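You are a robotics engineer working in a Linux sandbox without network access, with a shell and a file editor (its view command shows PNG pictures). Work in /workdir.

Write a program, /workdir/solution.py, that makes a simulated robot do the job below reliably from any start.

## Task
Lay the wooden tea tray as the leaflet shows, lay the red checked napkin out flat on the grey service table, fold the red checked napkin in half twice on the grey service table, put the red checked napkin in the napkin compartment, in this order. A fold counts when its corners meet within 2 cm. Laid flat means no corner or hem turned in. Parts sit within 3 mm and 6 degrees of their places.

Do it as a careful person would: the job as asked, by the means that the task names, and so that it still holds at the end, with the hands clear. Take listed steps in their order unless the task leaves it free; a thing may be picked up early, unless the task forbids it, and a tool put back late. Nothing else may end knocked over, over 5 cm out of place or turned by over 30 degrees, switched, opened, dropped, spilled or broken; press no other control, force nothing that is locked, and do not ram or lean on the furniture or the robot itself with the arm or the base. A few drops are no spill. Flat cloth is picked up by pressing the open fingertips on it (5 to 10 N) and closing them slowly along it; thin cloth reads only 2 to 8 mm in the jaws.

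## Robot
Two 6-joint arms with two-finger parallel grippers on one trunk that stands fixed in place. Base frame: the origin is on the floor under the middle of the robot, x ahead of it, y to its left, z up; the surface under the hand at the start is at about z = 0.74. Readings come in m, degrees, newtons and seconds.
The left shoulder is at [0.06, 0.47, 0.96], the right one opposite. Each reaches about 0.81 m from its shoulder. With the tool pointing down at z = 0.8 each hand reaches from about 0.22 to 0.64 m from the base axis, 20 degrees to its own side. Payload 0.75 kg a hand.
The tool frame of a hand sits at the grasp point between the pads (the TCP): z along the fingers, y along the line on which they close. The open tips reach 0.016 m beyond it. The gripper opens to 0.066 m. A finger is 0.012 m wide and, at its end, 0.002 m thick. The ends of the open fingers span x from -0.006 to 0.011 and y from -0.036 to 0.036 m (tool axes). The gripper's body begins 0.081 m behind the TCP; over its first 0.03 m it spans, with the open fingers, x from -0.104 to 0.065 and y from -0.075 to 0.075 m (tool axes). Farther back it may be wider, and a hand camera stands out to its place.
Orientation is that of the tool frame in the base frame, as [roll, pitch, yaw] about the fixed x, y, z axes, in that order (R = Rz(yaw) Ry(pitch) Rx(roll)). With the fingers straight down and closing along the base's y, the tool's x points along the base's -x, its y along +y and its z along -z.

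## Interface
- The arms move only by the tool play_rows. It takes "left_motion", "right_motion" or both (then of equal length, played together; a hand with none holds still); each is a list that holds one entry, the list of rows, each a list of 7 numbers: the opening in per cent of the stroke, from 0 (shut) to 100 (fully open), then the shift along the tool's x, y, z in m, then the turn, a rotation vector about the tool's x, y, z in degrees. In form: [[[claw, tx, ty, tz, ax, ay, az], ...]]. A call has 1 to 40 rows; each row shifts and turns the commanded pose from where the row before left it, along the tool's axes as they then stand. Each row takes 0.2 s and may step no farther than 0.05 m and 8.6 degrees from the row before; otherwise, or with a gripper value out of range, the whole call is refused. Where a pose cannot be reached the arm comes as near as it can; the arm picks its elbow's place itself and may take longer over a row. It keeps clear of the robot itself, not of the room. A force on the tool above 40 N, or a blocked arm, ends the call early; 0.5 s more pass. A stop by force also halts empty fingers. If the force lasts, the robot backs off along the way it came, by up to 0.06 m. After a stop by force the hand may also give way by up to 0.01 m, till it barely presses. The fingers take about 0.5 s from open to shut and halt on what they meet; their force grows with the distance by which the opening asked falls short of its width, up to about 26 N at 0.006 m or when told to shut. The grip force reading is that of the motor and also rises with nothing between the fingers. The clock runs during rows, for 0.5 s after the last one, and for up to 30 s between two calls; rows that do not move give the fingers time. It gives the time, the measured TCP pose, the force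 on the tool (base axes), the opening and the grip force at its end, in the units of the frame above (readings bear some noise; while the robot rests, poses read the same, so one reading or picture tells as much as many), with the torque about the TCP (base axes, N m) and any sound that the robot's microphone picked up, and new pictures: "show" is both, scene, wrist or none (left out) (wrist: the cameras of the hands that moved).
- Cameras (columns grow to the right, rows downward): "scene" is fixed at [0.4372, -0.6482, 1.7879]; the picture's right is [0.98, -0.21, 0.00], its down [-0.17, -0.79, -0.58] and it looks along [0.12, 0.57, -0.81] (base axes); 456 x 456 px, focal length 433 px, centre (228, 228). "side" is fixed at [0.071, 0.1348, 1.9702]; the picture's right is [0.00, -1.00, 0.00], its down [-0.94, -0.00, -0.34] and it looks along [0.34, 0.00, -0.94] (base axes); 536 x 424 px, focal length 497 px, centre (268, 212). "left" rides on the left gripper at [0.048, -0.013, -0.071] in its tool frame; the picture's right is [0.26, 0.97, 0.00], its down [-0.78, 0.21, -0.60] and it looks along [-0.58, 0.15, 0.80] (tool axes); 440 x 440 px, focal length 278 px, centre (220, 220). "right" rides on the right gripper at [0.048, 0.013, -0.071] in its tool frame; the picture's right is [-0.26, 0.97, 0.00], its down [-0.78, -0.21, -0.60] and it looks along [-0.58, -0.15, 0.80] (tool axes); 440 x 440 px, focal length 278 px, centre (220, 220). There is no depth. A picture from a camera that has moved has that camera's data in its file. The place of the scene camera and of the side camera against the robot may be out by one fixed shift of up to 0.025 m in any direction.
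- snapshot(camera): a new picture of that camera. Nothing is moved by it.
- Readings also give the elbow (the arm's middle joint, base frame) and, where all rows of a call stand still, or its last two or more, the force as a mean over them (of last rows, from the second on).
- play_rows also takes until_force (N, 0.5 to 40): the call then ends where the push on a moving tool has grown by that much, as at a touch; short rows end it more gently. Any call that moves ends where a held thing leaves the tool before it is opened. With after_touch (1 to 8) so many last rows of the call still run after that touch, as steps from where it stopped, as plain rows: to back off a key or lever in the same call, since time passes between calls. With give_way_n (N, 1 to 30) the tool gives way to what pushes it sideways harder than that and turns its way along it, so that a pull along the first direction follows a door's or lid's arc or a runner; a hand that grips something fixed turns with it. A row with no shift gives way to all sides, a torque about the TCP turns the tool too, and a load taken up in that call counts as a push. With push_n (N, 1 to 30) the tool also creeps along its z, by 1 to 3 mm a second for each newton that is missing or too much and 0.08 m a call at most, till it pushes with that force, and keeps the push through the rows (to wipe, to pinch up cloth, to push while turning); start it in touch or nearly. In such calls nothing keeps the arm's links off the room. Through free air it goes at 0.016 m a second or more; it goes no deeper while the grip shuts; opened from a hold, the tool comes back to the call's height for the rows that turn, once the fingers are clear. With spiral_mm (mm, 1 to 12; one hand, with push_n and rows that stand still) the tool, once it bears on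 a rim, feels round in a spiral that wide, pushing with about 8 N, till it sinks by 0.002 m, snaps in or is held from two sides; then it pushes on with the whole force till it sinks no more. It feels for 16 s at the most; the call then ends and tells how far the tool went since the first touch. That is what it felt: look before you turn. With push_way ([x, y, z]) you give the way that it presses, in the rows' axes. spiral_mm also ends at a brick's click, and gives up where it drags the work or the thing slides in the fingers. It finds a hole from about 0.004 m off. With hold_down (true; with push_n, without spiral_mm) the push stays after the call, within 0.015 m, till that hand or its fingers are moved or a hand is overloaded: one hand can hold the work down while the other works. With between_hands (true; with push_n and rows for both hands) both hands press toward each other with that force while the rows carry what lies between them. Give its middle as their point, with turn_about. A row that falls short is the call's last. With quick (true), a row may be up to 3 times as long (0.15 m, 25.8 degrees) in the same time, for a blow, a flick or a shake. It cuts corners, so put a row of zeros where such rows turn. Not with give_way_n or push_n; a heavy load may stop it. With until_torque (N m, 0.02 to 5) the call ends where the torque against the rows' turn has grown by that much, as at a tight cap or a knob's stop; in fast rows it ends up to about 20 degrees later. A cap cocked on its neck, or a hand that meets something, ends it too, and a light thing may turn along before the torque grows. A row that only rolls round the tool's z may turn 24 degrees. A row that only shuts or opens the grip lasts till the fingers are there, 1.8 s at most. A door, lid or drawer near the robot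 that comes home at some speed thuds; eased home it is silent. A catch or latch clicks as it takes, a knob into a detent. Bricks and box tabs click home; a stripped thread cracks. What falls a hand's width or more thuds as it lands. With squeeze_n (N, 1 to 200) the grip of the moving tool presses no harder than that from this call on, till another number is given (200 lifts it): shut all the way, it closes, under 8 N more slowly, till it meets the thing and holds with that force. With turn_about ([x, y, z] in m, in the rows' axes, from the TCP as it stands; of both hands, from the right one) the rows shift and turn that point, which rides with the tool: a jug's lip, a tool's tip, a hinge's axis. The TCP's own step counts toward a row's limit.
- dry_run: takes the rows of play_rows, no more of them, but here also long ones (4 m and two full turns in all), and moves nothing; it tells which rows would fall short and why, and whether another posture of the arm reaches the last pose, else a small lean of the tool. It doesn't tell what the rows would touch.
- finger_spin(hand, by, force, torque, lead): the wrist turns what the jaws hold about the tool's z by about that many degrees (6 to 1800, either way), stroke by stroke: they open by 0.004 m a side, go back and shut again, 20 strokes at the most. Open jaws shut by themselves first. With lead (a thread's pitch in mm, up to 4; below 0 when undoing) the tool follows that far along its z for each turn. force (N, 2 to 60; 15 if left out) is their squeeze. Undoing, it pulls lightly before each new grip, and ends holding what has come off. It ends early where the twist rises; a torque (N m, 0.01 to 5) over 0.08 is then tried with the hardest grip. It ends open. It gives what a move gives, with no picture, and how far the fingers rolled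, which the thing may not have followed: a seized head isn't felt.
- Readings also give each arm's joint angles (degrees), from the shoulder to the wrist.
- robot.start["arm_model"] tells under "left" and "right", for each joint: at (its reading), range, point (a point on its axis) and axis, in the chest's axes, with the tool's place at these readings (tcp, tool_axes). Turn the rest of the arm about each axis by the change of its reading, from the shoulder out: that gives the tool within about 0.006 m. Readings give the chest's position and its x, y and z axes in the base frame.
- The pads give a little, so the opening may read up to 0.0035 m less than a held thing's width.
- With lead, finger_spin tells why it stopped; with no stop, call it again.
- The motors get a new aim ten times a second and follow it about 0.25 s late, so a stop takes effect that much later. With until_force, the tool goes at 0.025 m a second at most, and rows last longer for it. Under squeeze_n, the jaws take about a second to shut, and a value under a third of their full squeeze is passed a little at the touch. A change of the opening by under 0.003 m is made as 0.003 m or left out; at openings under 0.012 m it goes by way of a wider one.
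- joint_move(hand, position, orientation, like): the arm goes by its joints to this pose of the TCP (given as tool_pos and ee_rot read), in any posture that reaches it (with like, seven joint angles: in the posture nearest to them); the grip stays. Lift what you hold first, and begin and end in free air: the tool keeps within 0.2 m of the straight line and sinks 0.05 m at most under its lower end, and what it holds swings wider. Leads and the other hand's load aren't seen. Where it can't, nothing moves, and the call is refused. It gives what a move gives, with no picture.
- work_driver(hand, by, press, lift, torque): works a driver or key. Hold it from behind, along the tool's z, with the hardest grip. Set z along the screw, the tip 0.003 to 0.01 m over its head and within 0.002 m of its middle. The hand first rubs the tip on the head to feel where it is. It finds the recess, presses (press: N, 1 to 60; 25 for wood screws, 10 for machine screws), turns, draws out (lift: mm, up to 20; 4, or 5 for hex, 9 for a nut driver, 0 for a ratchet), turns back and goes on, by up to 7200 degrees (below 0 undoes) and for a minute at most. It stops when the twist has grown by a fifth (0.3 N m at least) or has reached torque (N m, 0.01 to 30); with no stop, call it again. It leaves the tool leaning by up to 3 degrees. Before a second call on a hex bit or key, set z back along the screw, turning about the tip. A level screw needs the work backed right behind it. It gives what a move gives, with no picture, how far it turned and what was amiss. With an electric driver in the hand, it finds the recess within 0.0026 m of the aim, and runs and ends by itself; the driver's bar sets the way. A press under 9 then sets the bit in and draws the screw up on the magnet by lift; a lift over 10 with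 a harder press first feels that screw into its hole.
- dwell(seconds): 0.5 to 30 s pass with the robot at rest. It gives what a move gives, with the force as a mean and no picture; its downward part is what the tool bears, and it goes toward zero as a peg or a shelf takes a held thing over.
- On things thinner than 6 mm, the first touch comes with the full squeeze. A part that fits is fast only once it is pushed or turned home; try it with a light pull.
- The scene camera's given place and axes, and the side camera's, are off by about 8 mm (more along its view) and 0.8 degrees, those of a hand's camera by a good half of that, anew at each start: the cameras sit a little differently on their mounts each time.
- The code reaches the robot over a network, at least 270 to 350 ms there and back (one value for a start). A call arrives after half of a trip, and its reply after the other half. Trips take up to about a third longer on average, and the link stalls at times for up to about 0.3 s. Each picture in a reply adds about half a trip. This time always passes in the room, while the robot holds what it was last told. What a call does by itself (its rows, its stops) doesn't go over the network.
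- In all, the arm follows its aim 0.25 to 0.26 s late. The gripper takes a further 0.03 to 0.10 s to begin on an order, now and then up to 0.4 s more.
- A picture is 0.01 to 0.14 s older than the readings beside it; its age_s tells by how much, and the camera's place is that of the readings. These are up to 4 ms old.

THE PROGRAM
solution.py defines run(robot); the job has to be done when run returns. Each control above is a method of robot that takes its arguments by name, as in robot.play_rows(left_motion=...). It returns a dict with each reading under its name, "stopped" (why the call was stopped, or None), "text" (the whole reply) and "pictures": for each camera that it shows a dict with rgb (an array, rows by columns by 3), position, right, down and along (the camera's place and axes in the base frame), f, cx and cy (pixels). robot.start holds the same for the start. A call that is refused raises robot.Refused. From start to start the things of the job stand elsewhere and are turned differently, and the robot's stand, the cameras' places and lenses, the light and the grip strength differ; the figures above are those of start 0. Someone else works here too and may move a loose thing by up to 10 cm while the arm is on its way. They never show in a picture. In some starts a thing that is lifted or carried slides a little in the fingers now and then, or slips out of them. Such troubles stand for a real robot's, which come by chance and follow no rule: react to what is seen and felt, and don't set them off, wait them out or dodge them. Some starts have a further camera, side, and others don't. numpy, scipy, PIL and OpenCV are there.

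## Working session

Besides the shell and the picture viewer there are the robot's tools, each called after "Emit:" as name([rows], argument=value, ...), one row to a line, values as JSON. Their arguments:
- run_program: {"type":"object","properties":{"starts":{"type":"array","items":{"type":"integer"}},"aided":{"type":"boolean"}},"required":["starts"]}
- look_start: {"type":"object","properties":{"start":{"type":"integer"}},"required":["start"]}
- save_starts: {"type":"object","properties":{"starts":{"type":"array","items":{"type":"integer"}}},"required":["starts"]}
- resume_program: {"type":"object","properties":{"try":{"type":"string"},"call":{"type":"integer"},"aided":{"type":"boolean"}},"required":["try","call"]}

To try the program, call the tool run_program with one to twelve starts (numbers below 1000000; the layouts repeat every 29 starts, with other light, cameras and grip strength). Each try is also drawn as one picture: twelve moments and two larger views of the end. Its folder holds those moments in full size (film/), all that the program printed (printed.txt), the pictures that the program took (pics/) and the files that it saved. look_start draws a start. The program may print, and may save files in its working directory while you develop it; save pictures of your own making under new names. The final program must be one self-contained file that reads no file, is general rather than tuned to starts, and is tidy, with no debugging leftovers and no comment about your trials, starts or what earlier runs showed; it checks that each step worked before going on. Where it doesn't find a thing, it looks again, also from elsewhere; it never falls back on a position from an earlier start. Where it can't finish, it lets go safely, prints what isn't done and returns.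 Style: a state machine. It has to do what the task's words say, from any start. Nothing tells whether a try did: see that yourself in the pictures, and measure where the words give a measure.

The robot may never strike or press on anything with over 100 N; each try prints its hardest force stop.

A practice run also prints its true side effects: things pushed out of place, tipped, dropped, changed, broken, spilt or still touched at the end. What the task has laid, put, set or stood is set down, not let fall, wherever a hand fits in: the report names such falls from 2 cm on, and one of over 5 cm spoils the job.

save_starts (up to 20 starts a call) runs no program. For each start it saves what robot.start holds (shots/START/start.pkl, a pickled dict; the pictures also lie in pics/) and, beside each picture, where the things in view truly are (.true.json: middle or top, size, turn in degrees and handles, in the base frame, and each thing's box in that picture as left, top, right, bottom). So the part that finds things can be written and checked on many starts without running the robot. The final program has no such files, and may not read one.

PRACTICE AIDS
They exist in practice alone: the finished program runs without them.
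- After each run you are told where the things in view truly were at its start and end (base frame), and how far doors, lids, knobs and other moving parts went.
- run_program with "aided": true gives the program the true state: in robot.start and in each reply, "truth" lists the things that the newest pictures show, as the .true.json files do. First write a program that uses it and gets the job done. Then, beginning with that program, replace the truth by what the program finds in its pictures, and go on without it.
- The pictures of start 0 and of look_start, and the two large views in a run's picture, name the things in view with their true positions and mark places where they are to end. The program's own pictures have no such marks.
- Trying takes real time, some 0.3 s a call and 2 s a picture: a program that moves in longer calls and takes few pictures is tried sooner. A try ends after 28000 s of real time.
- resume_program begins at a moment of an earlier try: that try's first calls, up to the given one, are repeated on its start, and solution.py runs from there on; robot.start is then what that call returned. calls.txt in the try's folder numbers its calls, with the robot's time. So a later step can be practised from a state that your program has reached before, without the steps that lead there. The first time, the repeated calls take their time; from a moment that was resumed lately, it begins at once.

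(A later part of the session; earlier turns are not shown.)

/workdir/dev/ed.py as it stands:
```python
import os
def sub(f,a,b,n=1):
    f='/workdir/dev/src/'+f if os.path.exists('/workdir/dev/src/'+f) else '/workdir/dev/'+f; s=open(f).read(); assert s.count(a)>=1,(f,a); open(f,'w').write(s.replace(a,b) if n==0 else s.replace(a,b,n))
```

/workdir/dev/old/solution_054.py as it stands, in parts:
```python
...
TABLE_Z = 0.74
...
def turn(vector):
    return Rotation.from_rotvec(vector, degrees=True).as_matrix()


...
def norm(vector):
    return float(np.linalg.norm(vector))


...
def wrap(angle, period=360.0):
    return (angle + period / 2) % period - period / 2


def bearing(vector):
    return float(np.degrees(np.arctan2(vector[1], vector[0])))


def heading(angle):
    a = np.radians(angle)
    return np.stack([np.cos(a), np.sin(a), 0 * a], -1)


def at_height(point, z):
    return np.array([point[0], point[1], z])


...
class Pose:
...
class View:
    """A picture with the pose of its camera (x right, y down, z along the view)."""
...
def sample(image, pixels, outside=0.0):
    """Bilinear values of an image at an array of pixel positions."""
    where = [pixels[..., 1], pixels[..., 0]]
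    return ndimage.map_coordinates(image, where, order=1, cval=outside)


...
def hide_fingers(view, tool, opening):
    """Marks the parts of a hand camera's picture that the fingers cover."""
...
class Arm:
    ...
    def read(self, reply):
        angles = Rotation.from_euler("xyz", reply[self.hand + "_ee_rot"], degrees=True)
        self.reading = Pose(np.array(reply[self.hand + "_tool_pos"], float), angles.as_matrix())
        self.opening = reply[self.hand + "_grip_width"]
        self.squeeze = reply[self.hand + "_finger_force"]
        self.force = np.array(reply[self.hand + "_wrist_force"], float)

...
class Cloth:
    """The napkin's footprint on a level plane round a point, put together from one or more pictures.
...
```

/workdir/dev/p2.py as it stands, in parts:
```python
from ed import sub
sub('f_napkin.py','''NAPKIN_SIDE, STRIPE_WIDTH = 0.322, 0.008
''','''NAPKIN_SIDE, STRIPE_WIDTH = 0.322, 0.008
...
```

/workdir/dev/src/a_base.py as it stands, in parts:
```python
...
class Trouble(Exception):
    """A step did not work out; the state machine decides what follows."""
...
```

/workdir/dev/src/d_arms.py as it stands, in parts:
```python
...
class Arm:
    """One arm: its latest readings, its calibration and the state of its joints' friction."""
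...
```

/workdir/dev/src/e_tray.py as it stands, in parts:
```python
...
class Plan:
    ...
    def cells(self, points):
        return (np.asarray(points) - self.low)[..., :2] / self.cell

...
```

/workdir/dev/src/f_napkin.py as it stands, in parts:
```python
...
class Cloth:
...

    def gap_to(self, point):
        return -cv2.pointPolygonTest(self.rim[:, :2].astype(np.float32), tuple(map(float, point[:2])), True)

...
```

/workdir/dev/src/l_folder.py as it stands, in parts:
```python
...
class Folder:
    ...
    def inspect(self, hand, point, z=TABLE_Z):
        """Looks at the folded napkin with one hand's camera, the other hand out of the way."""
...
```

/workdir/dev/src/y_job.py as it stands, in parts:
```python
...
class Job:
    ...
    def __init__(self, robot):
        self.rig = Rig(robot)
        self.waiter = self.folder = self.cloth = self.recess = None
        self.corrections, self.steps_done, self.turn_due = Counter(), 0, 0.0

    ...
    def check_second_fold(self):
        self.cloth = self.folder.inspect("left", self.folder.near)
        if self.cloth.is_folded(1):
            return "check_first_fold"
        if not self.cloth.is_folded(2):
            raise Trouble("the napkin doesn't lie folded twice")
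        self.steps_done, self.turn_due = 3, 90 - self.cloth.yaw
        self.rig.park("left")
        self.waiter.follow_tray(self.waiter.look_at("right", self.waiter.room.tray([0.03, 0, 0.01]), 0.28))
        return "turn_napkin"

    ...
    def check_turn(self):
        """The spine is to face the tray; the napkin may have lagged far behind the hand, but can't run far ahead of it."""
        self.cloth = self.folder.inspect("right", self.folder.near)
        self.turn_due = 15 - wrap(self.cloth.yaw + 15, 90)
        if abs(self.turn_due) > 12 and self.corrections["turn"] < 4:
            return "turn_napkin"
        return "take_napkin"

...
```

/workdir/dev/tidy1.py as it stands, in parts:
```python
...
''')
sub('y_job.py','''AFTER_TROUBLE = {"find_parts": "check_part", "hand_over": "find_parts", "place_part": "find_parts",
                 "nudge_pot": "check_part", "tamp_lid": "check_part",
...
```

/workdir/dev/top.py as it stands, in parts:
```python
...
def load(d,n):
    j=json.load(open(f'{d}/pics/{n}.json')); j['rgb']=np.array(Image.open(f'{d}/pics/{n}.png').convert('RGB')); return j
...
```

```bash
cd /workdir/dev; cat > t_turn0.py <<'EOF'
"""cache Cloth maps before/after the turn"""
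import sys,glob,pickle,json
exec(open('/workdir/dev/old/solution_054.py').read())
from multiprocessing import Pool
def view(e,hand):
    p=dict(e['pictures'][hand]); p['rgb']=cv2.imdecode(p['png'],1); v=View(p)
    tool=Pose(np.array(e[hand+'_tool_pos']),Rotation.from_euler('xyz',e[hand+'_ee_rot'],degrees=True).as_matrix())
    hide_fingers(v,tool,e[hand+'_grip_width']); v.clear=cv2.erode(v.clear,np.ones((15,15),np.uint8)); return v
def nap(e):
    return next((t for t in e.get('truth',[]) if t['name']=='red checked napkin'),None)
def one(d):
    try: L=pickle.load(open(d+'/log.pkl','rb'))
    except Exception: return
    out=[]
    for tag,hand in (('check_second_fold','left'),('check_turn','right')):
        E=[e for e in L if e['tag']==tag and hand in e['pictures'] and nap(e)]
        if not E: return
        E=[e for e in E if e['n']>E[-1]['n']-6] if hand=='left' else [e for e in E if e['n']<E[0]['n']+6]
        N=nap(E[-1]); C=np.array(N['own_corners'])
        if np.linalg.norm(C[:,None]-C,axis=2).max()>0.06: return
        try: c=Cloth([view(e,hand) for e in E],at_height(N['centre'],TABLE_Z),0.2,TABLE_Z+0.004)
        except Trouble: return
        out.append(dict(red=c.red.astype(np.float32),pale=c.pale.astype(np.float32),seen=c.seen,mask=c.mask,low=c.plan.low,centre=c.centre,yaw=c.yaw,true=bearing(C.mean(0)-N['centre'])))
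    return d[-12:],out
if __name__=='__main__':
    D=[d for r in range(36,52) for d in sorted(glob.glob('/workdir/runs/%03d_start*'%r))]
    with Pool(4) as p: R=[r for r in p.map(one,D) if r]
    pickle.dump(R,open('/tmp/turn.pkl','wb')); print(len(R))
    t=np.array([wrap(b['true']-a['true']) for _,(a,b) in R]); y=np.array([b['yaw'] for _,(a,b) in R]); print(np.sort(t).round()); print(np.sort(y).round())
EOF
nproc; time python3 t_turn0.py
```

```text
2
117
[ 43.  66.  70.  72.  72.  73.  73.  74.  77.  78.  78.  78.  78.  78.
  80.  81.  82.  83.  83.  84.  84.  84.  84.  85.  85.  85.  85.  85.
  86.  86.  86.  87.  87.  87.  87.  87.  87.  87.  88.  88.  88.  88.
  88.  88.  88.  88.  89.  89.  89.  89.  89.  89.  89.  90.  90.  90.
  90.  90.  90.  90.  90.  90.  91.  91.  91.  91.  91.  91.  91.  91.
  92.  92.  92.  92.  92.  92.  92.  92.  93.  93.  93.  94.  94.  94.
  94.  94.  95.  95.  95.  96.  96.  96.  96.  96.  96.  97.  97.  97.
  97.  97.  97.  97.  97.  97.  98.  98.  98.  99.  99.  99.  99. 100.
 100. 101. 102. 106. 107.]
[-29. -21. -18. -18. -16. -15. -14. -11. -10.  -9.  -9.  -9.  -9.  -8.
  -8.  -8.  -7.  -7.  -7.  -6.  -6.  -6.  -6.  -6.  -5.  -5.  -5.  -5.
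  -5.  -5.  -4.  -4.  -4.  -4.  -4.  -4.  -3.  -3.  -3.  -3.  -3.  -2.
  -1.  -1.  -1.  -1.  -1.   0.   0.   0.   0.   0.   0.   0.   0.   0.
   0.   1.   1.   1.   1.   1.   1.   1.   2.   2.   2.   2.   2.   2.
   3.   3.   3.   3.   3.   3.   4.   4.   4.   4.   4.   4.   5.   5.
   5.   5.   5.   5.   6.   6.   6.   6.   7.   7.   7.   7.   7.   7.
   7.   8.   8.   8.   9.   9.   9.   9.  10.  10.  10.  10.  10.  12.
  12.  13.  18.  20.  43.]
real	0m14.485s
user	0m22.749s
sys	0m3.307s
```

```bash
cd /workdir/dev; cat > t_turn1.py <<'EOF'
import sys,glob,pickle,json,time
exec(open('/workdir/dev/old/solution_054.py').read())
R=pickle.load(open('/tmp/turn.pkl','rb'))
def face(c,img,yaw,half):
    steps=np.arange(-half,half,0.0015); pts=c['centre']+steps[:,None,None]*heading(yaw)+steps[:,None]*heading(yaw+90)
    return sample(img,((pts-c['low'])[...,:2]/0.0015)[...,::-1]).astype(np.float32)
feats={'red':lambda c:c['red'],
 'red in mask':lambda c:(c['red']-np.mean(c['red'][c['mask']]))*c['mask'],
 'red in mask hp':lambda c:(c['red']-ndimage.gaussian_filter(c['red']*c['mask'],6)/np.maximum(ndimage.gaussian_filter(c['mask']*1.0,6),.01))*c['mask'],
 'bin':lambda c:np.clip(c['red']-np.mean(c['red'][c['mask']]),-.3,.3)*c['mask'],
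}
for name,fn in feats.items():
  for half,slack in ((0.084,0.009),(0.06,0.006)):
    res=[]
    for d,(a,b) in R:
        T=face(a,fn(a),a['yaw'],half); B=fn(b)
        sc=[max(cv2.matchTemplate(face(b,B,b['yaw']+90*q+da,half+slack),T,cv2.TM_CCOEFF_NORMED).max() for da in (-6,-3,0,3,6)) for q in range(4)]
        true=int(round(wrap(b['true']-a['true']-(b['yaw']-a['yaw']))/90))%4
        res.append((sc[true],sc[true]-sc[(true-1)%4],sc[true]-sc[(true+1)%4],sc[true]-sc[(true+2)%4],d))
    A=np.array([r[:4] for r in res]); print(name,half,'score',np.percentile(A[:,0],[0,10,50]).round(2),'margins',[np.percentile(A[:,k],[0,3,10,50]).round(2) for k in (1,2,3)],[r[4] for r in res if min(r[1:3])<0.02][:5])
EOF
time python3 t_turn1.py
```

```text
red 0.084 score [0.3  0.5  0.73] margins [array([0.03, 0.08, 0.14, 0.33]), array([-0.14, -0.04,  0.14,  0.32]), array([-0.15, -0.  ,  0.08,  0.28])] ['038_start213', '043_start213', '045_start213', '047_start213', '049_start213']
red 0.06 score [0.19 0.5  0.78] margins [array([-0.07,  0.17,  0.27,  0.59]), array([-0.17, -0.08,  0.15,  0.47]), array([-0.27, -0.07,  0.02,  0.36])] ['038_start203', '038_start213', '043_start213', '044_start213', '045_start203']
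red in mask 0.084 score [0.21 0.45 0.71] margins [array([0.05, 0.13, 0.17, 0.38]), array([-0.18, -0.02,  0.12,  0.31]), array([-0.2 , -0.01,  0.07,  0.31])] ['038_start213', '043_start213', '045_start213', '047_start213', '049_start213']
red in mask 0.06 score [0.19 0.5  0.78] margins [array([-0.07,  0.17,  0.27,  0.59]), array([-0.17, -0.08,  0.15,  0.47]), array([-0.27, -0.07,  0.02,  0.36])] ['038_start203', '038_start213', '043_start213', '044_start213', '045_start203']
red in mask hp 0.084 score [0.14 0.36 0.62] margins [array([0.02, 0.05, 0.11, 0.35]), array([-0.15, -0.1 ,  0.09,  0.29]), array([-0.18, -0.05,  0.04,  0.29])] ['038_start213', '043_start213', '044_start213', '045_start213', '047_start213']
red in mask hp 0.06 score [0.15 0.4  0.71] margins [array([-0.04,  0.08,  0.2 ,  0.56]), array([-0.27, -0.14,  0.15,  0.47]), array([-0.21, -0.1 ,  0.03,  0.38])] ['038_start203', '038_start213', '043_start213', '044_start213', '045_start203']
bin 0.084 score [0.19 0.41 0.66] margins [array([0.01, 0.1 , 0.17, 0.33]), array([-0.15,  0.02,  0.11,  0.29]), array([-0.2 , -0.01,  0.07,  0.3 ])] ['038_start203', '038_start213', '045_start213', '047_start213', '049_start213']
bin 0.06 score [0.19 0.44 0.73] margins [array([-0.07,  0.15,  0.25,  0.53]), array([-0.18, -0.06,  0.11,  0.44]), array([-0.23, -0.05,  0.04,  0.36])] ['038_start203', '043_start213', '044_start212', '044_start213', '045_start203']
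real	0m32.884s
user	0m30.980s
sys	0m1.100s
```

```bash
cd /workdir/dev; python3 - <<'EOF'
s=open('t_turn0.py').read()
s=s.replace('''def view(e,hand):
    p=dict(e['pictures'][hand]); p['rgb']=cv2.imdecode(p['png'],1); v=View(p)
    tool=Pose(np.array(e[hand+'_tool_pos']),Rotation.from_euler('xyz',e[hand+'_ee_rot'],degrees=True).as_matrix())
    hide_fingers(v,tool,e[hand+'_grip_width']); v.clear=cv2.erode(v.clear,np.ones((15,15),np.uint8)); return v
''','''def view(e,hand,cal):
    p=dict(e['pictures'][hand]); p['rgb']=cv2.imdecode(p['png'],1); a=Arm.__new__(Arm); a.hand=hand
    a.offsets,a.shift,mp,mR=cal[hand]; a.mount=Pose(mp,mR); a.read(e); return a.view(p)
''').replace("    out=[]\n","    out=[]; cal=[e['notes']['cal2'] for e in L if 'cal2' in e.get('notes',{})]\n    if not cal: return\n").replace("view(e,hand) for","view(e,hand,cal[-1]) for")
open('t_turn0.py','w').write(s)
s=open('t_turn1.py').read()
s=s.replace("for name,fn in feats.items():","for name,fn in list(feats.items())[:2]:").replace("((0.084,0.009),(0.06,0.006))","((0.084,0.009),(0.075,0.006),(0.06,0.006))")
open('t_turn1.py','w').write(s)
EOF
python3 t_turn0.py | head -1; python3 t_turn1.py
```

```text
117
red 0.084 score [0.59 0.77 0.86] margins [array([0.1 , 0.24, 0.31, 0.47]), array([0.16, 0.24, 0.29, 0.48]), array([0.04, 0.16, 0.21, 0.38])] []
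red 0.075 score [0.53 0.76 0.86] margins [array([0.08, 0.34, 0.48, 0.73]), array([0.3 , 0.36, 0.44, 0.71]), array([0.01, 0.18, 0.24, 0.55])] []
red 0.06 score [0.53 0.82 0.89] margins [array([-0.03,  0.3 ,  0.49,  0.77]), array([0.19, 0.28, 0.41, 0.68]), array([0.04, 0.12, 0.19, 0.46])] ['038_start203']
red in mask 0.084 score [0.5  0.74 0.84] margins [array([0.07, 0.24, 0.36, 0.54]), array([0.18, 0.22, 0.27, 0.48]), array([0.07, 0.2 , 0.22, 0.4 ])] []
red in mask 0.075 score [0.51 0.76 0.86] margins [array([0.06, 0.33, 0.48, 0.73]), array([0.29, 0.33, 0.43, 0.7 ]), array([0.04, 0.18, 0.23, 0.54])] []
red in mask 0.06 score [0.53 0.82 0.89] margins [array([-0.03,  0.29,  0.49,  0.76]), array([0.19, 0.27, 0.41, 0.68]), array([0.04, 0.12, 0.19, 0.46])] ['038_start203']
```

```bash
cd /workdir/dev; cat > e55.py <<'EOF'
from ed import sub
sub('f_napkin.py','''    def gap_to(self, point):
''','''    def face(self, yaw, half=0.084):
        """A picture of its checks round its middle, in a frame that is turned by so much."""
        steps = np.arange(-half, half, self.plan.cell)
        points = self.centre + steps[:, None, None] * heading(yaw) + steps[:, None] * heading(yaw + 90)
        return sample(self.red, self.plan.cells(points)[..., ::-1]).astype(np.float32)

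    def likeness(self, yaw, face):
        """How well it matches a face that was seen earlier, supposing that this is now turned by so much."""
        return max(cv2.matchTemplate(self.face(yaw + askew, 0.093), face, cv2.TM_CCOEFF_NORMED).max()
                   for askew in range(-6, 7, 3))

    def gap_to(self, point):
''')
sub('y_job.py','''        self.steps_done, self.turn_due = 3, 90 - self.cloth.yaw
''','''        self.steps_done, self.turn_due, self.face = 3, 90 - self.cloth.yaw, self.cloth.face(self.cloth.yaw)
''')
sub('y_job.py','''        """The spine is to face the tray; the napkin may have lagged far behind the hand, but can't run far ahead of it."""
        self.cloth = self.folder.inspect("right", self.folder.near)
        self.turn_due = 15 - wrap(self.cloth.yaw + 15, 90)
        if abs(self.turn_due) > 12 and self.corrections["turn"] < 4:
            return "turn_napkin"
''','''        """The spine is to face the tray. The outline is square, so it is the stripes that tell its sides apart."""
        self.cloth = self.folder.inspect("right", self.folder.near)
        self.turn_due = 90 - max(self.cloth.yaw + np.array([0, 90]), key=lambda yaw: self.cloth.likeness(yaw, self.face))
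        print('  like',*['%.2f'%self.cloth.likeness(self.cloth.yaw+q,self.face) for q in (0,90)],'due %.0f'%self.turn_due)  # DEV
        if abs(self.turn_due) > 12 and self.corrections["turn"] < 4:
            return "turn_napkin"
        if abs(self.turn_due) > 40:
            raise Trouble("the napkin won't turn")
''')
sub('y_job.py','self.waiter = self.folder = self.cloth = self.recess = None','self.waiter = self.folder = self.cloth = self.face = self.recess = None')
EOF
python3 e55.py; cat src/h_parts.py src/i_handling.py
```

```text
# ---------------------------------------------------------------- the tea things and how they look

@dataclass(frozen=True, eq=False)
class Part:
    """A round tea thing in its own frame: the origin under its middle, the pot's handle along x."""
    name: str
    height: float
    rings: tuple            # its sharp circles, the two plainest first: radius, height, sign and channel
    grip_height: float      # of the finger ends
    width: float            # between the jaws
    opening: float          # of the jaws on their way to it
    place: np.ndarray       # in the tray's frame
    entry: float = 0.003    # how high over its place it has to be in line
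    sag: float = 0.016      # how much lower it may come to hang if it slides in the jaws
    grip_aside: float = 0.0     # from its axis, along the line on which the jaws close
    bulk: tuple = ((0.0, 0.03),)    # upright cylinders that cover it: place along x, and radius


POT = Part("teapot", 0.08, ((0.0235, 0.0705, 1, LIGHT), (0.0305, 0.08, 1, LIGHT), (0.0332, 0.08, -1, LIGHT)),
           0.05, 0.015, 0.036, LARGE_MAT, sag=0.035, grip_aside=0.03,
           bulk=((0.0, 0.041), (0.056, 0.015), (-0.053, 0.012)))
INFUSER = Part("infuser", 0.048, ((0.0191, 0.048, 1, LIGHT), (0.029, 0.048, -1, LIGHT)),
               0.041, 0.056, FULL_OPENING, LARGE_MAT + 0.025 * UP, entry=0.052)
FILLED_POT = replace(POT, name="filled teapot", rings=((0.0191, 0.073, 1, LIGHT),) + POT.rings[1:])
LID = Part("lid", 0.03, ((0.008, 0.028, 1, LIGHT), (0.029, 0.01, -1, LIGHT)),
           0.015, 0.0145, 0.036, LARGE_MAT + 0.066 * UP, entry=0.01)
CUP = Part("cup", 0.062, ((0.0245, 0.062, 1, LIGHT), (0.0245, 0.062, 1, WARM)),
           0.038, 0.056, FULL_OPENING, SMALL_MAT)
PARTS = (POT, INFUSER, LID, CUP)
WALL_GRIP_TILT = 9.0        # how the jaws sit on the pot's shoulder and ledge
HANDLE_BEARING = -90.0      # on the tray; the spout then points at the small mat
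HANDLE = np.array([[0.043, 0, 0.06], [0.058, 0, 0.06], [0.065, 0, 0.048], [0.064, 0, 0.028], [0.058, 0, 0.017]])
SPOUT_TIP = np.array([-0.0605, 0.0, 0.07])


def circles(part):
    outlines = [ring(*circle) for circle in part.rings]
    return sum(outlines[1:], outlines[0])


def clear_of_body(points, eye):
    """Which points of the pot its body doesn't hide from an eye, both in the pot's frame."""
    rays = points + np.linspace(0, 0.1, 21)[:, None, None] * unit(eye - points)
    return ~np.any((np.linalg.norm(rays[..., :2], axis=-1) < 0.042) & (rays[..., 2] < 0.076), 0)


def handle_outline(pose, view):
    """The silhouette of the pot's handle."""
    eye, sides = pose.inverse()(view.camera.p), []
    for start, end in zip(HANDLE, HANDLE[1:]):
        aside = unit(np.cross(end - start, eye - start))
        sides += [segment(start + 0.005 * side, end + 0.005 * side, side, 1, count=6) for side in (aside, -aside)]
    outline = sum(sides[1:], sides[0])
    sights = unit(outline.points + 0.002 * outline.across - eye)
    middles = outline.points - 0.005 * outline.across - eye
    on_itself = np.linalg.norm(np.cross(sights[:, None], middles), axis=-1).min(1) < 0.0058
    return outline[~on_itself & clear_of_body(outline.points, eye)]


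def handle_evidence(view, pose, angles):
    """For each turn of the pot: how well the picture shows a black handle, and a bright spout tip opposite."""
    smooth = np.log(cv2.GaussianBlur(view.rgb.astype(np.float32), (0, 0), 0.8) + 6)
    most, least, around = smooth.max(2), smooth.min(2), heading(np.arange(0.0, 360.0, 30.0))
    scores = []
    for angle in angles:
        tried = Pose(pose.p, pose.R @ spin(angle))
        outline = handle_outline(tried, view)
        outer, inner = (tried(outline.points + gap * outline.across) for gap in (0.0025, -0.002))
        darker = np.clip((sample(most, view.project(outer)) - sample(most, view.project(inner))) / 0.4, -0.5, 1)
        darker *= view.sees(outer) & view.sees(inner)
        flanks = [darker[side * outline.across[:, 1] > 0].sum() for side in (1, -1)]
        middle, rim = (sample(least, view.project(tried(SPOUT_TIP + r * around))) for r in (0.002, 0.0062))
        shown = view.sees(tried(SPOUT_TIP[None])) & clear_of_body(SPOUT_TIP[None], tried.inverse()(view.camera.p))
        scores.append(min(flanks) + darker.sum() / 4 + 4 * shown[0] * np.clip(np.percentile(middle - rim, 20) / 0.25, 0, 1))
    return np.array(scores)


def turn_pot(sightings, span=180):
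    """The pot's pose with its handle where the pictures show it, and how far that turn beats any other.

    Each sighting is a view and the pot's pose in it, all with the same first guess at the turn.
    """
    angles = np.arange(-span, span, 2.0)
    scores = sum(handle_evidence(view, pose, angles) for view, pose in sightings)
    best, pose = np.argmax(scores), sightings[-1][1]
    apart = wrap(angles - angles[best])
    weights = np.maximum(scores - 0.6 * scores[best], 0) * (np.abs(apart) < 9) + 1e-9 * (apart == 0)
    lead = scores[best] - np.max(scores[np.abs(apart) > 15], initial=0.0)
    return Pose(pose.p, pose.R @ spin(angles[best] + weights @ apart / weights.sum())), lead


def circle_map(view, plan, radius, z, sign, channel):
    """For each foot position on a plan: how well the picture shows one circle there, and the share of it in view."""
    pixels = view.project(plan.points + z * UP)
    clear = cv2.erode((sample(view.clear, pixels) > 0.99).astype(np.float32), np.ones((3, 3), np.uint8))
    slope = np.stack(np.gradient(sample(view.channels[channel], pixels)), -1)
    slope *= (clear / np.sqrt(np.sum(slope ** 2, -1) + 0.03 ** 2))[..., None]
    half = int(radius / plan.cell) + 3
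    offsets = np.moveaxis(np.mgrid[-half:half + 1, -half:half + 1], 0, -1).astype(float)
    band = np.exp(-0.5 * ((np.linalg.norm(offsets, axis=-1) - radius / plan.cell) / 0.6) ** 2)
    kernel = sign * unit(offsets) * (band / band.sum())[..., None]
    return (sum(cv2.filter2D(slope[..., k], -1, kernel[..., k], borderType=cv2.BORDER_CONSTANT) for k in (0, 1)),
            cv2.filter2D(clear, -1, band / band.sum(), borderType=cv2.BORDER_CONSTANT))


def fit_part(view, part, start, tilt=0.0):
    """Refines a part's pose in one picture."""
    reach = max(0.003 * view.f / norm(view.camera.p - start.p), 2.5)
    return fit_outline(view, lambda _: circles(part), start, [0.006, 0.006, 0.005, tilt, tilt, 0],
                       (reach, 0.6 * reach, 2, 2))


def colour_fits(view, part, pose):
    """Whether a find has the part's colour inside its first circle and on the rim round it: clay, or grey."""
    radius, z = part.rings[0][:2]
    points = pose(np.concatenate([ring(share * radius, z, 1).points for share in (0.8, 1.06)]))
    pixels = view.project(points[view.sees(points)])
    red, green = (sample(view.rgb[..., k].astype(float), pixels) + 8 for k in (0, 1))
    return len(pixels) > 0 and (np.percentile(red / green, 25) > 1.35) == (part is CUP)


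def spot_part(view, part, near, span, rises=(-0.01, -0.005, 0.0, 0.005, 0.01)):
    """Seeks a part that stands upright round a point; gives how sure the find is (over 1: sure) and its fit."""
    best = (-np.inf, None)
    for rise in rises:
        centre = view.on_plane(view.project(near + part.rings[0][1] * UP), near[2] + part.rings[0][1] + rise)
        plan = Plan(centre[:2] - span - 0.04, centre[:2] + span + 0.04, 0.0016, near[2] + rise)
        maps = [circle_map(view, plan, *circle) for circle in part.rings[:2]]
        shares = [found / np.maximum(seen, 0.6) for found, seen in maps]
        score = (np.mean(shares, 0) + np.min(shares, 0)) / 2 - (np.abs(plan.points - centre)[..., :2].max(-1) > span)
        cell = np.unravel_index(np.argmax(score), score.shape)
        if score[cell] > best[0]:
            best = score[cell], Pose(plan.at(cell))
    fit = fit_part(view, part, best[1])
    return (best[0] + fit.support * min(fit.seen / 0.6, 1)) / 1.1 * colour_fits(view, part, fit.pose), fit


# ---------------------------------------------------------------- planning grips and ways

HAND_BALLS = np.array([[0, y, -0.095, 0.024] for y in (-0.052, -0.026, 0, 0.026, 0.052)]
                      + [[-0.045, 0, -0.105, 0.025], [-0.078, 0, -0.1, 0.03], [0.048, 0, -0.078, 0.022],
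                         [0, 0, -0.135, 0.035], [0, 0, -0.17, 0.03], [0, 0, -0.2, 0.035]])
FINGER_BALLS = np.array([[0.003, 0.003, 0.008, 0.008], [0, 0.008, -0.012, 0.014], [-0.002, 0.013, -0.04, 0.022]])
PLATFORM_FRONT, PLATFORM_TOP = 0.178, 0.83
CARRY_HEIGHT = 0.036


def hand_balls(pose, opening):
    """Centres and radii of balls that cover a hand."""
    finger = FINGER_BALLS + [0, opening / 2, 0, 0]
    balls = np.concatenate([HAND_BALLS, finger, finger * [1, -1, 1, 1]])
    return pose(balls[:, :3]), balls[:, 3]


def part_balls(part, pose):
    """Centres and radii of balls that reach as low and as wide as a part."""
    along, radii = np.array(part.bulk).T
    return pose(np.stack([along, 0 * along, radii], 1)), radii


@dataclass
class Room:
    """What the hands have to keep clear of: the tray, and the parts that stand about."""
    tray: Pose
    parts: dict

    def without(self, *parts):
        return Room(self.tray, {part: pose for part, pose in self.parts.items() if part not in parts})

    def rise(self, centres, radii, margin=0.012, extra=0.0):
        """How far balls have to be lifted to clear these, the robot's platform and the leaflet behind the tray."""
        local, reach = self.tray.inverse()(centres), radii + margin
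        tops = [(centres[:, 0] - radii < PLATFORM_FRONT + margin / 2) * PLATFORM_TOP,
                (np.max(np.abs(local[:, :2]) - TRAY_HALF, 1) < reach) * (TABLE_Z + TRAY_HEIGHT),
                (centres[:, 1] < 0.12) * (TABLE_Z + 2.3 * (local[:, 0] + 0.65 * radii - TRAY_HALF[0] - 0.005))]
        for part, pose in self.parts.items():
            for centre, radius in zip(*part_balls(part, pose)):
                tops.append((np.linalg.norm((centres - centre)[:, :2], axis=1) < reach + radius) * (pose.p[2] + part.height))
        tops = np.max(tops, 0)
        return float(np.max((tops + reach + extra - centres[:, 2]) * (tops > TABLE_Z), initial=0.0))


def awkwardness(hand, pose, opening, room):
    """A cost for having the hand at a pose; infinite where it can't be there."""
    if not within_reach(hand, pose):
        return np.inf
    joints, (centres, radii) = joints_of(hand, pose), hand_balls(pose, opening)
    outward = np.max(np.abs(centres[:, 1]) + radii) - max(0.6, abs(pose.p[1]) + 0.03)
    return (abs(joints[5]) / 90 + abs(joints[3]) / 30 + max(45 - joints[2], 0) / 10 + 100 * max(outward, 0)
            + 400 * room.rise(centres, radii, 0.008))


def best_viewpoint(arm, room, target, distance, roll=0):
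    """A tool pose, near the given roll, from which the hand's camera looks down steeply on a point."""
    def cost(option):
        pose = aimed_at(arm, target, distance, *option)
        slant = np.degrees(np.arccos(unit((pose @ arm.mount).p - target)[2]))
        return (max(slant - 24, 0) / 5 + abs(option[0]) / 50 + abs(option[1] - roll) / 40
                + awkwardness(arm.hand, pose, FULL_OPENING, room))

    return aimed_at(arm, target, distance, *min(product(range(-20, 65, 5), range(-150, 151, 30)), key=cost))


def grip_pose(part, foot, forward, lean, side):
    """The tool's pose on a part. The pot is held by its wall, with one finger reaching down through its mouth."""
    axes = facing(forward, lean)
    if not part.grip_aside:
        return Pose(foot + part.grip_height * UP - axes @ TIP, axes)
    axes = turn(side * WALL_GRIP_TILT * heading(forward)) @ axes
    mouth = foot + part.rings[0][1] * UP + side * part.grip_aside * heading(forward + 90)
    return Pose(mouth - axes @ (TIP - [0.001, 0, part.rings[0][1] - part.grip_height]), axes)


def plan_grip(hand, part, source, goal, room, keep_turn):
    """The tool's poses for taking a part at one pose and setting it down, upright, at another."""
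    def costs(foot, lean, side, forwards, lift):
        poses = [grip_pose(part, foot, forward, lean, side) for forward in forwards]
        return poses, np.array([awkwardness(hand, pose, part.opening, room) if within_reach(hand, pose.raised(lift))
                                else np.inf for pose in poses])

    best, forwards = (np.inf, None, None), np.arange(-180, 180, 10)
    handle = bearing(source.R[:, 0])
    for lean, side in product(sorted(range(-20, 46, 5), key=abs), (1, -1) if part.grip_aside else (1,)):
        if abs(lean) / 6 > best[0]:
            break
        takes, taking = costs(source.p, lean, side, forwards, 0.055)
        puts, putting = costs(goal.p, lean, side, forwards + keep_turn * (bearing(goal.R[:, 0]) - handle), 0.06)
        if part.grip_aside:
            taking += np.maximum(np.abs(wrap(forwards - handle, 180)) - 48, 0)
        last = np.arange(len(forwards)) if keep_turn else np.full(len(forwards), np.argmin(putting))
        total = abs(lean) / 6 + taking + putting[last]
        first = np.argmin(total)
        if total[first] < best[0]:
            best = total[first], takes[first], puts[last[first]]
    return best


def low_route(hand, part, held, start, end, room):
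    """Poses that carry a part upright from start to end, round the other things and no higher than need be."""
    turning = wrap(bearing(end.R[:, 1]) - bearing(start.R[:, 1]))
    natural = joints_of(hand, end)[[0, 5]] - joints_of(hand, start)[[0, 5]]
    turning += 360 * np.round((natural[0] - natural[1] - turning) / 360)
    first, last, shares = (start @ held).p, (end @ held).p, np.linspace(0, 1, 25)
    across, best = unit(np.cross(UP, last - first)), (np.inf, None)
    for early, late in product((0, 0.06, -0.06, 0.12, -0.12, 0.2, -0.2), repeat=2):
        bow = 3 * shares * (1 - shares) * (early * (1 - shares) + late * shares)
        feet = at_height(first, TABLE_Z) + shares[:, None] * level(last - first) + bow[:, None] * across
        poses = [start.turned(spin(share * turning), first).shifted(foot - first) for share, foot in zip(shares, feet)]
        rises = [max(CARRY_HEIGHT, room.rise(*hand_balls(pose, part.width)),
                     room.rise(*part_balls(part, pose @ held), extra=part.sag)) for pose in poses]
        gaps = np.linalg.norm(feet[:, None] - feet, axis=-1)
        rises = np.max(ndimage.maximum_filter1d(rises, 3) - 0.9 * gaps, 1)
        route = [pose.raised(rise) for pose, rise in zip(poses, rises)]
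        cost = np.trace(gaps, 1) + 8 * rises.max() + 4 * rises.mean()
        if cost < best[0]:
            cost += 0.2 * sum(not within_reach(hand, pose) for pose in route)
            cost += 10 * max(np.abs(feet[1:-1, 1]).max() - 0.55, 0)
            best = min(best, (cost, route), key=lambda option: option[0])
    return thinned(best[1])


def thinned(route):
    """Leaves out the poses of a route that lie on the straight way between their neighbours."""
    kept = [route[0]]
    for pose, following in zip(route[1:], route[2:]):
        aside = norm(np.cross(pose.p - kept[-1].p, unit(following.p - kept[-1].p)))
        if aside > 0.0015 or norm(turn_vector(following.R @ kept[-1].R.T)) > 20:
            kept.append(pose)
    return kept + route[-1:]
```

```bash
cd /workdir/dev; sed -n 105,202p src/d_arms.py; grep -l "left the tool" ../runs/*/out.txt ../runs/*/printed.txt | while read f; do grep -H "left the tool" $f | cut -c9-140; done | sort -u
```

```text
        command = pose_of(self.hand, joints + joint_lag(joints, direction))
        rows, directions = [], []
        for pose in poses:
            wanted = joints_of(self.hand, pose.shifted(-self.shift)) - self.offsets
            direction, joints = np.clip(direction + (wanted - joints) / 0.06, -1, 1), wanted
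            following = pose_of(self.hand, joints + joint_lag(joints, direction))
            step, command = command.inverse() @ following, following
            rows.append([100 * opening / FULL_OPENING, *step.p, *turn_vector(step.R)])
            directions.append(direction)
        return np.round(rows, 6), directions


class Rig:
    """The two arms and the calls that move them. Poses are true poses of the tool, by hand."""

    def __init__(self, robot):
        self.robot = robot
        self.arms = {hand: Arm(hand, robot.start) for hand in HANDS}
        self.views = {}

    def __getitem__(self, hand):
        return self.arms[hand]

    def play(self, rows, show=False, **options):
        """Plays rows by hand; gives the reason if the call was stopped."""
        motions = {hand + "_motion": [np.asarray(rows[hand], float).tolist()] for hand in rows}
        reply = self.robot.play_rows(**motions, show="wrist" if show else "none", **options)
        for arm in self.arms.values():
            arm.read(reply)
        for hand in rows:
            self[hand].claw = rows[hand][-1][0] / 100 * FULL_OPENING
        self.views = {hand: self[hand].view(picture) for hand, picture in reply["pictures"].items()}
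        blocked = len(rows) > 1 and "would meet" in reply["text"]
        return reply["stopped"] or ("the robot kept clear of itself" if blocked else None)

    def plan_rows(self, paths, opening, step, rest, pace):
        poses = {hand: [self[hand].pose] for hand in paths}
        for leg in zip(*paths.values()):
            count = 1
            while True:
                legs = {hand: [between(hand, poses[hand][-1], end, share) for share in np.linspace(0, 1, count + 1)]
                        for hand, end in zip(paths, leg)}
                if count > 120 or all(fine_enough(part, pace * step, pace * 7) for part in legs.values()):
                    break
                count += 1 + count // 4
            for hand in paths:
                poses[hand] += legs[hand][1:]
        return {hand: self[hand].rows(route[1:] + rest * route[-1:], self[hand].claw if opening is None else opening)
                for hand, route in poses.items()}

    def follow(self, paths, opening=None, step=0.03, rest=0, show=False, **options):
        """Takes the hands through their lists of poses in step with each other."""
        for pace in (1.0, 0.75, 0.5):
            plans = self.plan_rows(paths, opening, step, rest, pace)
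            steps = np.concatenate([rows for rows, _ in plans.values()])[:, 1:].reshape(-1, 2, 3)
            if np.all(np.linalg.norm(steps, axis=2) < ROW_LIMITS):
                break
        total = len(steps) // len(paths)
        for part in np.array_split(np.arange(total), -(-total // 40)):
            stopped = self.play({hand: plans[hand][0][part] for hand in paths}, show and part[-1] == total - 1, **options)
            for hand in paths:
                self[hand].direction = plans[hand][1][part[-1]]
            if stopped:
                return stopped
        return None

    def go(self, hand, *poses, **options):
        return self.follow({hand: poses}, **options)

    def travel(self, hand, pose, **options):
        """Goes to a pose by a way that is high enough to pass over all that stands on the table."""
        ends = (self[hand].pose, pose)
        if norm(level(pose.p - ends[0].p)) > 0.02 or norm(turn_vector(pose.R @ ends[0].R.T)) > 10:
            ends = [end.raised(max(TRAVEL_HEIGHT - end.p[2], 0.0)) for end in ends]
        stops = [stop for stop, same in zip(ends, (self[hand].pose, pose)) if stop.p[2] > same.p[2] + 0.002]
        stopped = self.go(hand, *stops, pose, step=0.04, **options)
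        if stopped:
            raise Trouble(f"the {hand} hand was stopped on its way: {stopped}")

    def park(self, hand):
        if norm(self[hand].pose.p - PARKED[hand].p) > 0.03:
            self.travel(hand, PARKED[hand], opening=FULL_OPENING)

    def settle(self, goals, within=0.001, tries=5, **options):
        """Repeats a move until the readings agree with the goals."""
        for _ in range(tries):
            away = {hand: [goal] for hand, goal in goals.items() if norm(self[hand].pose.p - goal.p) > within
                    or norm(turn_vector(self[hand].pose.R @ goal.R.T)) > 500 * within}
            if not away or self.follow(away, rest=1, **options):
                return

    def grip(self, hands, opening, rows=3, **options):
        """Opens or shuts the fingers evenly over so many rows, with the hands at rest."""
        ramps = {hand: np.linspace(self[hand].claw, opening, rows + 1)[1:] for hand in hands}
        return self.play({hand: [still(width) for width in ramp] for hand, ramp in ramps.items()}, **options)

    def look(self, hand):
        return self[hand].view(self.robot.snapshot(camera=hand)["pictures"][hand])
004_start1/printed.txt:   TEXT ['stopped in row 9 (right hand): the held thing left the tool; the commanded pose is now the measured
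004_start1/printed.txt:pinch right rows 12 t 24.5 real 16.0 cmd [ 0.2737 -0.1199  0.7593] err [0.3 0.6 0. ] [0. 0. 0.] F [-0.4, -1.3
004_start21/printed.txt:   TEXT ['stopped in row 3 (right hand): the held thing left the tool; the commanded pose is now the measure
004_start21/printed.txt:pinch right rows 12 t 24.7 real 9.5 cmd [ 0.3145 -0.0015  0.7533] err [ 0.3  2.9 -0.3] [ 0.5 -0.4  0. ] F [0
008_start25/out.txt:  hang ('l', 'tip [496.6 230.6  38.6]', 0.0, 6.4, 'F-2') ('r', 'tip [443.8 -50.4  36.8]', 0.0, 8.6, 'F-2') stopp
010_start15/out.txt:  shut l z1.3 r-0.3 w11.2 f1 F4 | r z8.3 r0.3 w12.8 f2 F0 | stopped in row 8 (right hand): the held thing left t
010_start37/out.txt:  shut r z5.1 r0.2 w11.5 f2 F5 | stopped in row 8 (right hand): the held thing left the tool; the comma
010_start50/out.txt:  shut l z3.6 r-0.3 w10.6 f2 F4 | r z0.2 r0.4 w12.0 f1 F3 | stopped in row 8 (right hand): the held thing left t
011_start54/out.txt:  shut l z2.9 r0.0 w15.6 f4 F4 | r z4.4 r-0.1 w14.8 f0 F3 | stopped in row 7 (left hand): the held thing left th
013_start8/out.txt:  C hang r z27.2 r-0.7 w0.0 f17 F-1 | stopped in row 4 (right hand): the held thing left the tool; the comma
013_start9/out.txt:  F2 hang l z18.5 r-0.4 w0.0 f26 F-1 | r z23.2 r0.1 w0.0 f26 F-1 | stopped in row 3 (right hand): the held thing 
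016_start61/out.txt:   STOP stopped in row 6 (left hand): the held thing left the tool; the commanded pose is now the measured o
016_start72/out.txt:   STOP stopped in row 9 (left hand): the held thing left the tool; the commanded pose is now the measured o
016_start82/out.txt:   STOP stopped in row 19 (right hand): the held thing left the tool; the commanded pose is now the measured
020_start123/out.txt:place_part: the infuser is not in the hand (stopped in row 5 (right hand): the held thing left the tool; the co
021_start163/out.txt:place_part: the infuser is not in the hand (stopped in row 9 (right hand): the held thing left the tool; the co
022_start180/out.txt:place_part: the infuser is not in the hand (stopped in row 15 (right hand): the held thing left the tool; the c
022_start188/out.txt:place_part: the cup is not in the hand (stopped in row 12 (right hand): the held thing left the tool; the comma
022_start189/out.txt:place_part: the teapot is not in the hand (stopped in row 8 (right hand): the held thing left the tool; the com
024_start21/out.txt:  ! pinch2 14 stopped in row 5 (right hand): the held thing left the tool; the commanded pose  []
024_start9/out.txt:  ! pinch2 18 stopped in row 5 (right hand): the held thing left the tool; the commanded pose  []
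025_start44/out.txt:  ! F2! 16 stopped in row 37 (right hand): the held thing left the tool; the commanded pose []
025_start46/out.txt:  ! F2! 16 stopped in row 31 (right hand): the held thing left the tool; the commanded pose []
030_start46/out.txt:  ! Lroll 15 stopped in row 33 (right hand): the held thing left the tool; the commanded pose []
030_start9/out.txt:  ! relift 15 stopped in row 25 (left hand): the held thing left the tool; the commanded pose  []
032_start54/out.txt:  ! take 1000 stopped in row 3 (right hand): the held thing left the tool; the commanded pose  []
039_start220/printed.txt:hand_over: the infuser is not in the hand (stopped in row 9 (left hand): the held thing left the tool; the 
039_start221/printed.txt:hand_over: the lid is not in the hand (stopped in row 4 (left hand): the held thing left the tool; the comm
039_start221/printed.txt:hand_over: the lid is not in the hand (stopped in row 7 (left hand): the held thing left the tool; the comm
039_start226/printed.txt:hand_over: the cup is not in the hand (stopped in row 5 (left hand): the held thing left the tool; the comm
039_start226/printed.txt:place_part: the teapot is not in the hand (stopped in row 11 (right hand): the held thing left the tool; th
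040_start221/out.txt:hand_over: the infuser is not in the hand (stopped in row 4 (left hand): the held thing left the tool; the comm
040_start230/out.txt:hand_over: the infuser is not in the hand (stopped in row 4 (left hand): the held thing left the tool; the comm
051_start240/out.txt:place_part: the cup is not in the hand (stopped in row 6 (right hand): the held thing left the tool; the comman
051_start243/out.txt:hand_over: the cup is not in the hand (stopped in row 5 (left hand): the held thing left the tool; the commande
051_start252/out.txt:place_part: the lid is not in the hand (stopped in row 11 (right hand): the held thing left the tool; the comma
051_start256/out.txt:place_part: the cup is not in the hand (stopped in row 5 (right hand): the held thing left the tool; the comman
054_start267/printed.txt:hand_over: the infuser is not in the hand (stopped in row 4 (left hand): the held thing left the tool; the 
054_start268/printed.txt:place_part: the cup is not in the hand (stopped in row 7 (right hand): the held thing left the tool; the co
054_start268/printed.txt:place_part: the infuser is not in the hand (stopped in row 9 (right hand): the held thing left the tool; th
```

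```bash
cd /workdir/dev; python3 t_all.py 044 045 046 047 051 2>&1 | cut -c1-125
```

```text
044/203 F1  -9   6  -2   6 st 13 | a   2  -3   3  -2 b  -6   1   3   2 M  9 | a   7  -0  -2  -4 b  -1   2  -1   0 M 11 | 0-1:
044/204 F1  -8   5  -2   5 st 12 | a  -4  -4  10  -2 b  -7  -2   2   7 M 17 | a  -2  -8   8   2 b  -2  -1   1   2 M 16 | 0-1:
044/206 F1  -5   6   1   5 st 16 | a  -8  -1   5   3 b  -3  -2   4   1 M 15 | a  -4  -0   4   1 b  -3  -3   2   4 M 10 | 0-1:
044/207 F1  -5   5  -1   6 st 15 | a   1  -2  -0   2 b  -3   0   3  -1 M  6 | a   4  -0  -1  -3 b  -1   2   2  -4 M  8 | 0-1:
044/210 F1  -5   5   1   6 st 15 | a   1  -8   7  -0 b  -3   1  -1   3 M 15 | a   6  -6   2  -2 b   2   2  -3  -0 M 12 | 0-1:
044/212 F1  -7   1   0   5 st 14 | a  -6   4   4  -2 b  -7   1   4   2 M 14 | a  -2   1   1  -1 b  -4  -0   2   3 M  7 | 0-1:
044/213 F1  -8   2  -1   4 st 14 | a  -1 -14   8   7 b  -5   0   4   1 M 22 | a   4 -15   6   4 b   3  -1   6  -7 M 22 | 0-1:
044/217 F1 -13   4   3   3 st 14 | a  -4  -9   8   4 b  -7  -1   5   4 M 18 | a   3  -4   9  -8 b  -2   1   0   1 M 17 | 0-1:
044/218 F1  -9   3   1   6 st 14 | a   2  -6  -5   9 b  -4   1   7  -5 M 19 | a   3  -5  -6   8 b   6   4   4 -14 M 22 | 0-1:
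044/221 F1  -7   7  -2   5 st 12 | a  14   1  -8  -8 b   7  -3  -2  -2 M 24 | 0-1:  22
044/224 F1  -4   5  -2   7 st 14 | a  -4   6   7  -8 b  -5  -6   4   8 M 20 | a  -3   4   5  -6 b   2  -0  -1  -1 M 11 | 0-1:
044/230 F1  -8   4  -1   5 st 12 | a   3   9  -2 -10 b  -4   0   2   1 M 19 | a   7   9  -5 -12 b   1  -1  -0   0 M 21 | 0-1:
045/203 F1  -7   5  -3   5 st 12 | a   2   0  -1  -2 b  -7   0   4   3 M 10 | a   8   1  -4  -5 b   1   1  -1  -1 M 13 | 0-1:
045/204 F1  -9   5  -3   5 st 12 | a  -1   3   1  -4 b  -5  -2   3   4 M 10 | a   5   3  -2  -5 b   1   2   3  -7 M 12 | 0-1:
045/206 F1  -8   5   0   5 st 14 | a -17  -1  16   2 b -20   4   5  11 M 42 | a -20  -0  16   5 b  -2   3  -2   1 M 36 | 0-1:
045/207 F1  -7   4  -1   4 st 14 | a   1  -2   6  -6 b  -5   0   2   2 M 12 | a   2  -1   5  -5 b  -2   1   1  -1 M 10 | 0-1:
045/210 F1  -7   4   2   5 st 14 | a  -2  -2   6  -2 b  -3  -1   3   1 M  9 | a   1  -1   4  -4 b   2   3   0  -5 M 10 | 0-1:
045/212 F1  -7   2  -1   5 st 12 | a   0   1   2  -4 b  -6   0   3   2 M  9 | a   5   3  -3  -4 b   2   4   5 -11 M 17 | 0-1:
045/213 F1  -8   3  -2   5 st 14 | a  -1  -3   6  -1 b  -2  -0  -1   3 M  9 | a   4  -2   0  -3 b   2   2  -3  -1 M  8 | 0-1:
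045/217 F1  -9   5  -2   6 st 13 | a   4  -2   1  -2 b  -6   0   4   2 M 10 | a   8  -1  -0  -7 b  -1  -1   0   1 M 16 | 0-1:
045/218 F1 -11   2   4   4 st 14 | a   3  -2   2  -3 b  -9   2   6   2 M 15 | a   9   2  -4  -7 b   1   3   4  -8 M 19 | 0-1:
045/221 F1 -10   7  -1   5 st 12 | a   2  -2   2  -3 b  -6  -2   4   4 M 10 | a   4  -2   0  -3 b   0   0   1  -2 M  8 | 0-1:
045/224 F1  -6   6  -1   5 st 12 | a   2  -2  -1   0 b  -8   2   5   1 M 13 | a   8   0  -2  -7 b  -1   2   2  -3 M 16 | 0-1:
045/230 F1  -8   6  -1   6 st 12 | a   5  -1  -0  -3 b  -7  -2   6   2 M 14 | a  11   1  -3  -8 b   0   3   3  -7 M 20 | 0-1:
046/203 F1  -7   5  -2   4 st nan | 0-1: 
046/204 F1  -9   5  -3   6 st nan | 0-1: 
046/206 F1  -5   5   2   4 st nan | 0-1: 
046/207 F1  -6   5  -2   5 st nan | 0-1: 
046/210 F1  -6   6   0   6 st nan | 0-1: 
046/212 F1  -6   3   0   6 st nan | 0-1: 
046/213 F1  -8   5  -3   6 st nan | 0-1: 
046/217 F1 -10   5  -2   6 st nan | 0-1: 
046/218 F1  -8   2  -2   7 st nan | 0-1: 
046/221 F1 -10   7  -5   4 st nan | 0-1: 
046/224 F1  -5   6  -1   5 st nan | 0-1: 
046/230 F1  -8   7  -1   7 st nan | 0-1: 
047/203 F1  -5   5   0   6 st 14 | a   3   0   1  -4 b  -5   1   3   1 M  9 | a   1   0  -1  -1 b   1   3   3  -7 M 10 | 0-1:
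047/204 F1  -7   5  -1   5 st 14 | a  -2   5   1  -4 b  -8   1   4   3 M 12 | a   5  -1  -2  -2 b  -6   2   3   1 M 11 | 0-1:
047/206 F1  -8   6   0   5 st 14 | a -14  15   3  -5 b  -0  -9   5   4 M 30 | a  -8  13  -0  -5 b  -2 -10   5   7 M 24 | 0-1:
047/207 F1  -8   4  -3   4 st 20 | a  -4   6  14 -17 b  -0  -3  -5   9 M 34 | a  -2  -4   5   0 b   2   1  -3  -0 M 10 | 0-1:
047/210 F1  -7   5   0   5 st 15 | a   2  -6   4   0 b  -6   2   4  -1 M 11 | a   6  -5  -0  -0 b  -2   3   1  -2 M 12 | 0-1:
047/212 F1  -8   1   0   5 st 13 | a  -1  -2   4  -0 b  -7   1   3   3 M 12 | a   2  -1   2  -4 b  -1   2   0  -1 M  7 | 0-1:
047/213 F1 -10   3   0   4 st 14 | a  -3   4   3  -4 b  -4  -1   3   2 M 10 | a   6  -2  -3  -1 b   2   1  -1  -1 M  9 | 0-1:
047/217 F1 -10  14 -22  14 st  3 | a  84 -92 -68  77 b -58  12 102 -56 M220 | 0-1:   6
047/218 F1  -9   2   0   7 st 14 | a  -3   1   3  -1 b  -8  -1   5   3 M 14 | a  -3  -2   2   2 b  -3   2   1  -1 M  7 | 0-1:
047/221 F1  -7  11  -6   7 st 10 | a  29   4 -17 -15 b   0  -3   3   0 M 47 | a  57  50 -58 -49 b  13  -1 -19   7 M119 | 0-1:
047/224 F1  -6   5  -2   5 st 13 | a   2   3   0  -5 b  -5   1   3   1 M 10 | a   3  -1  -1  -1 b  -2  -1   2   1 M  6 | 0-1:
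047/230 F1  -9   4  -3   4 st 12 | a   3  -2  -1  -1 b  -7  -2   5   5 M 12 | a   7  -0  -9   3 b   1   2   1  -4 M 16 | 0-1:
Traceback (most recent call last):
  File "/workdir/dev/t_all.py", line 21, in <module>
    r=row(d); s=d[-12:].replace('_start','/')
  File "/workdir/dev/t_all.py", line 5, in row
    S=stages(d); out=open(d+'/out.txt').read(); r={}
  File "/workdir/dev/t_stage.py", line 5, in stages
    L=pickle.load(open(d+'/log.pkl','rb')); S={}
                  ~~~~^^^^^^^^^^^^^^^^^^^
FileNotFoundError: [Errno 2] No such file or directory: '/workdir/runs/051_start232/log.pkl'
```

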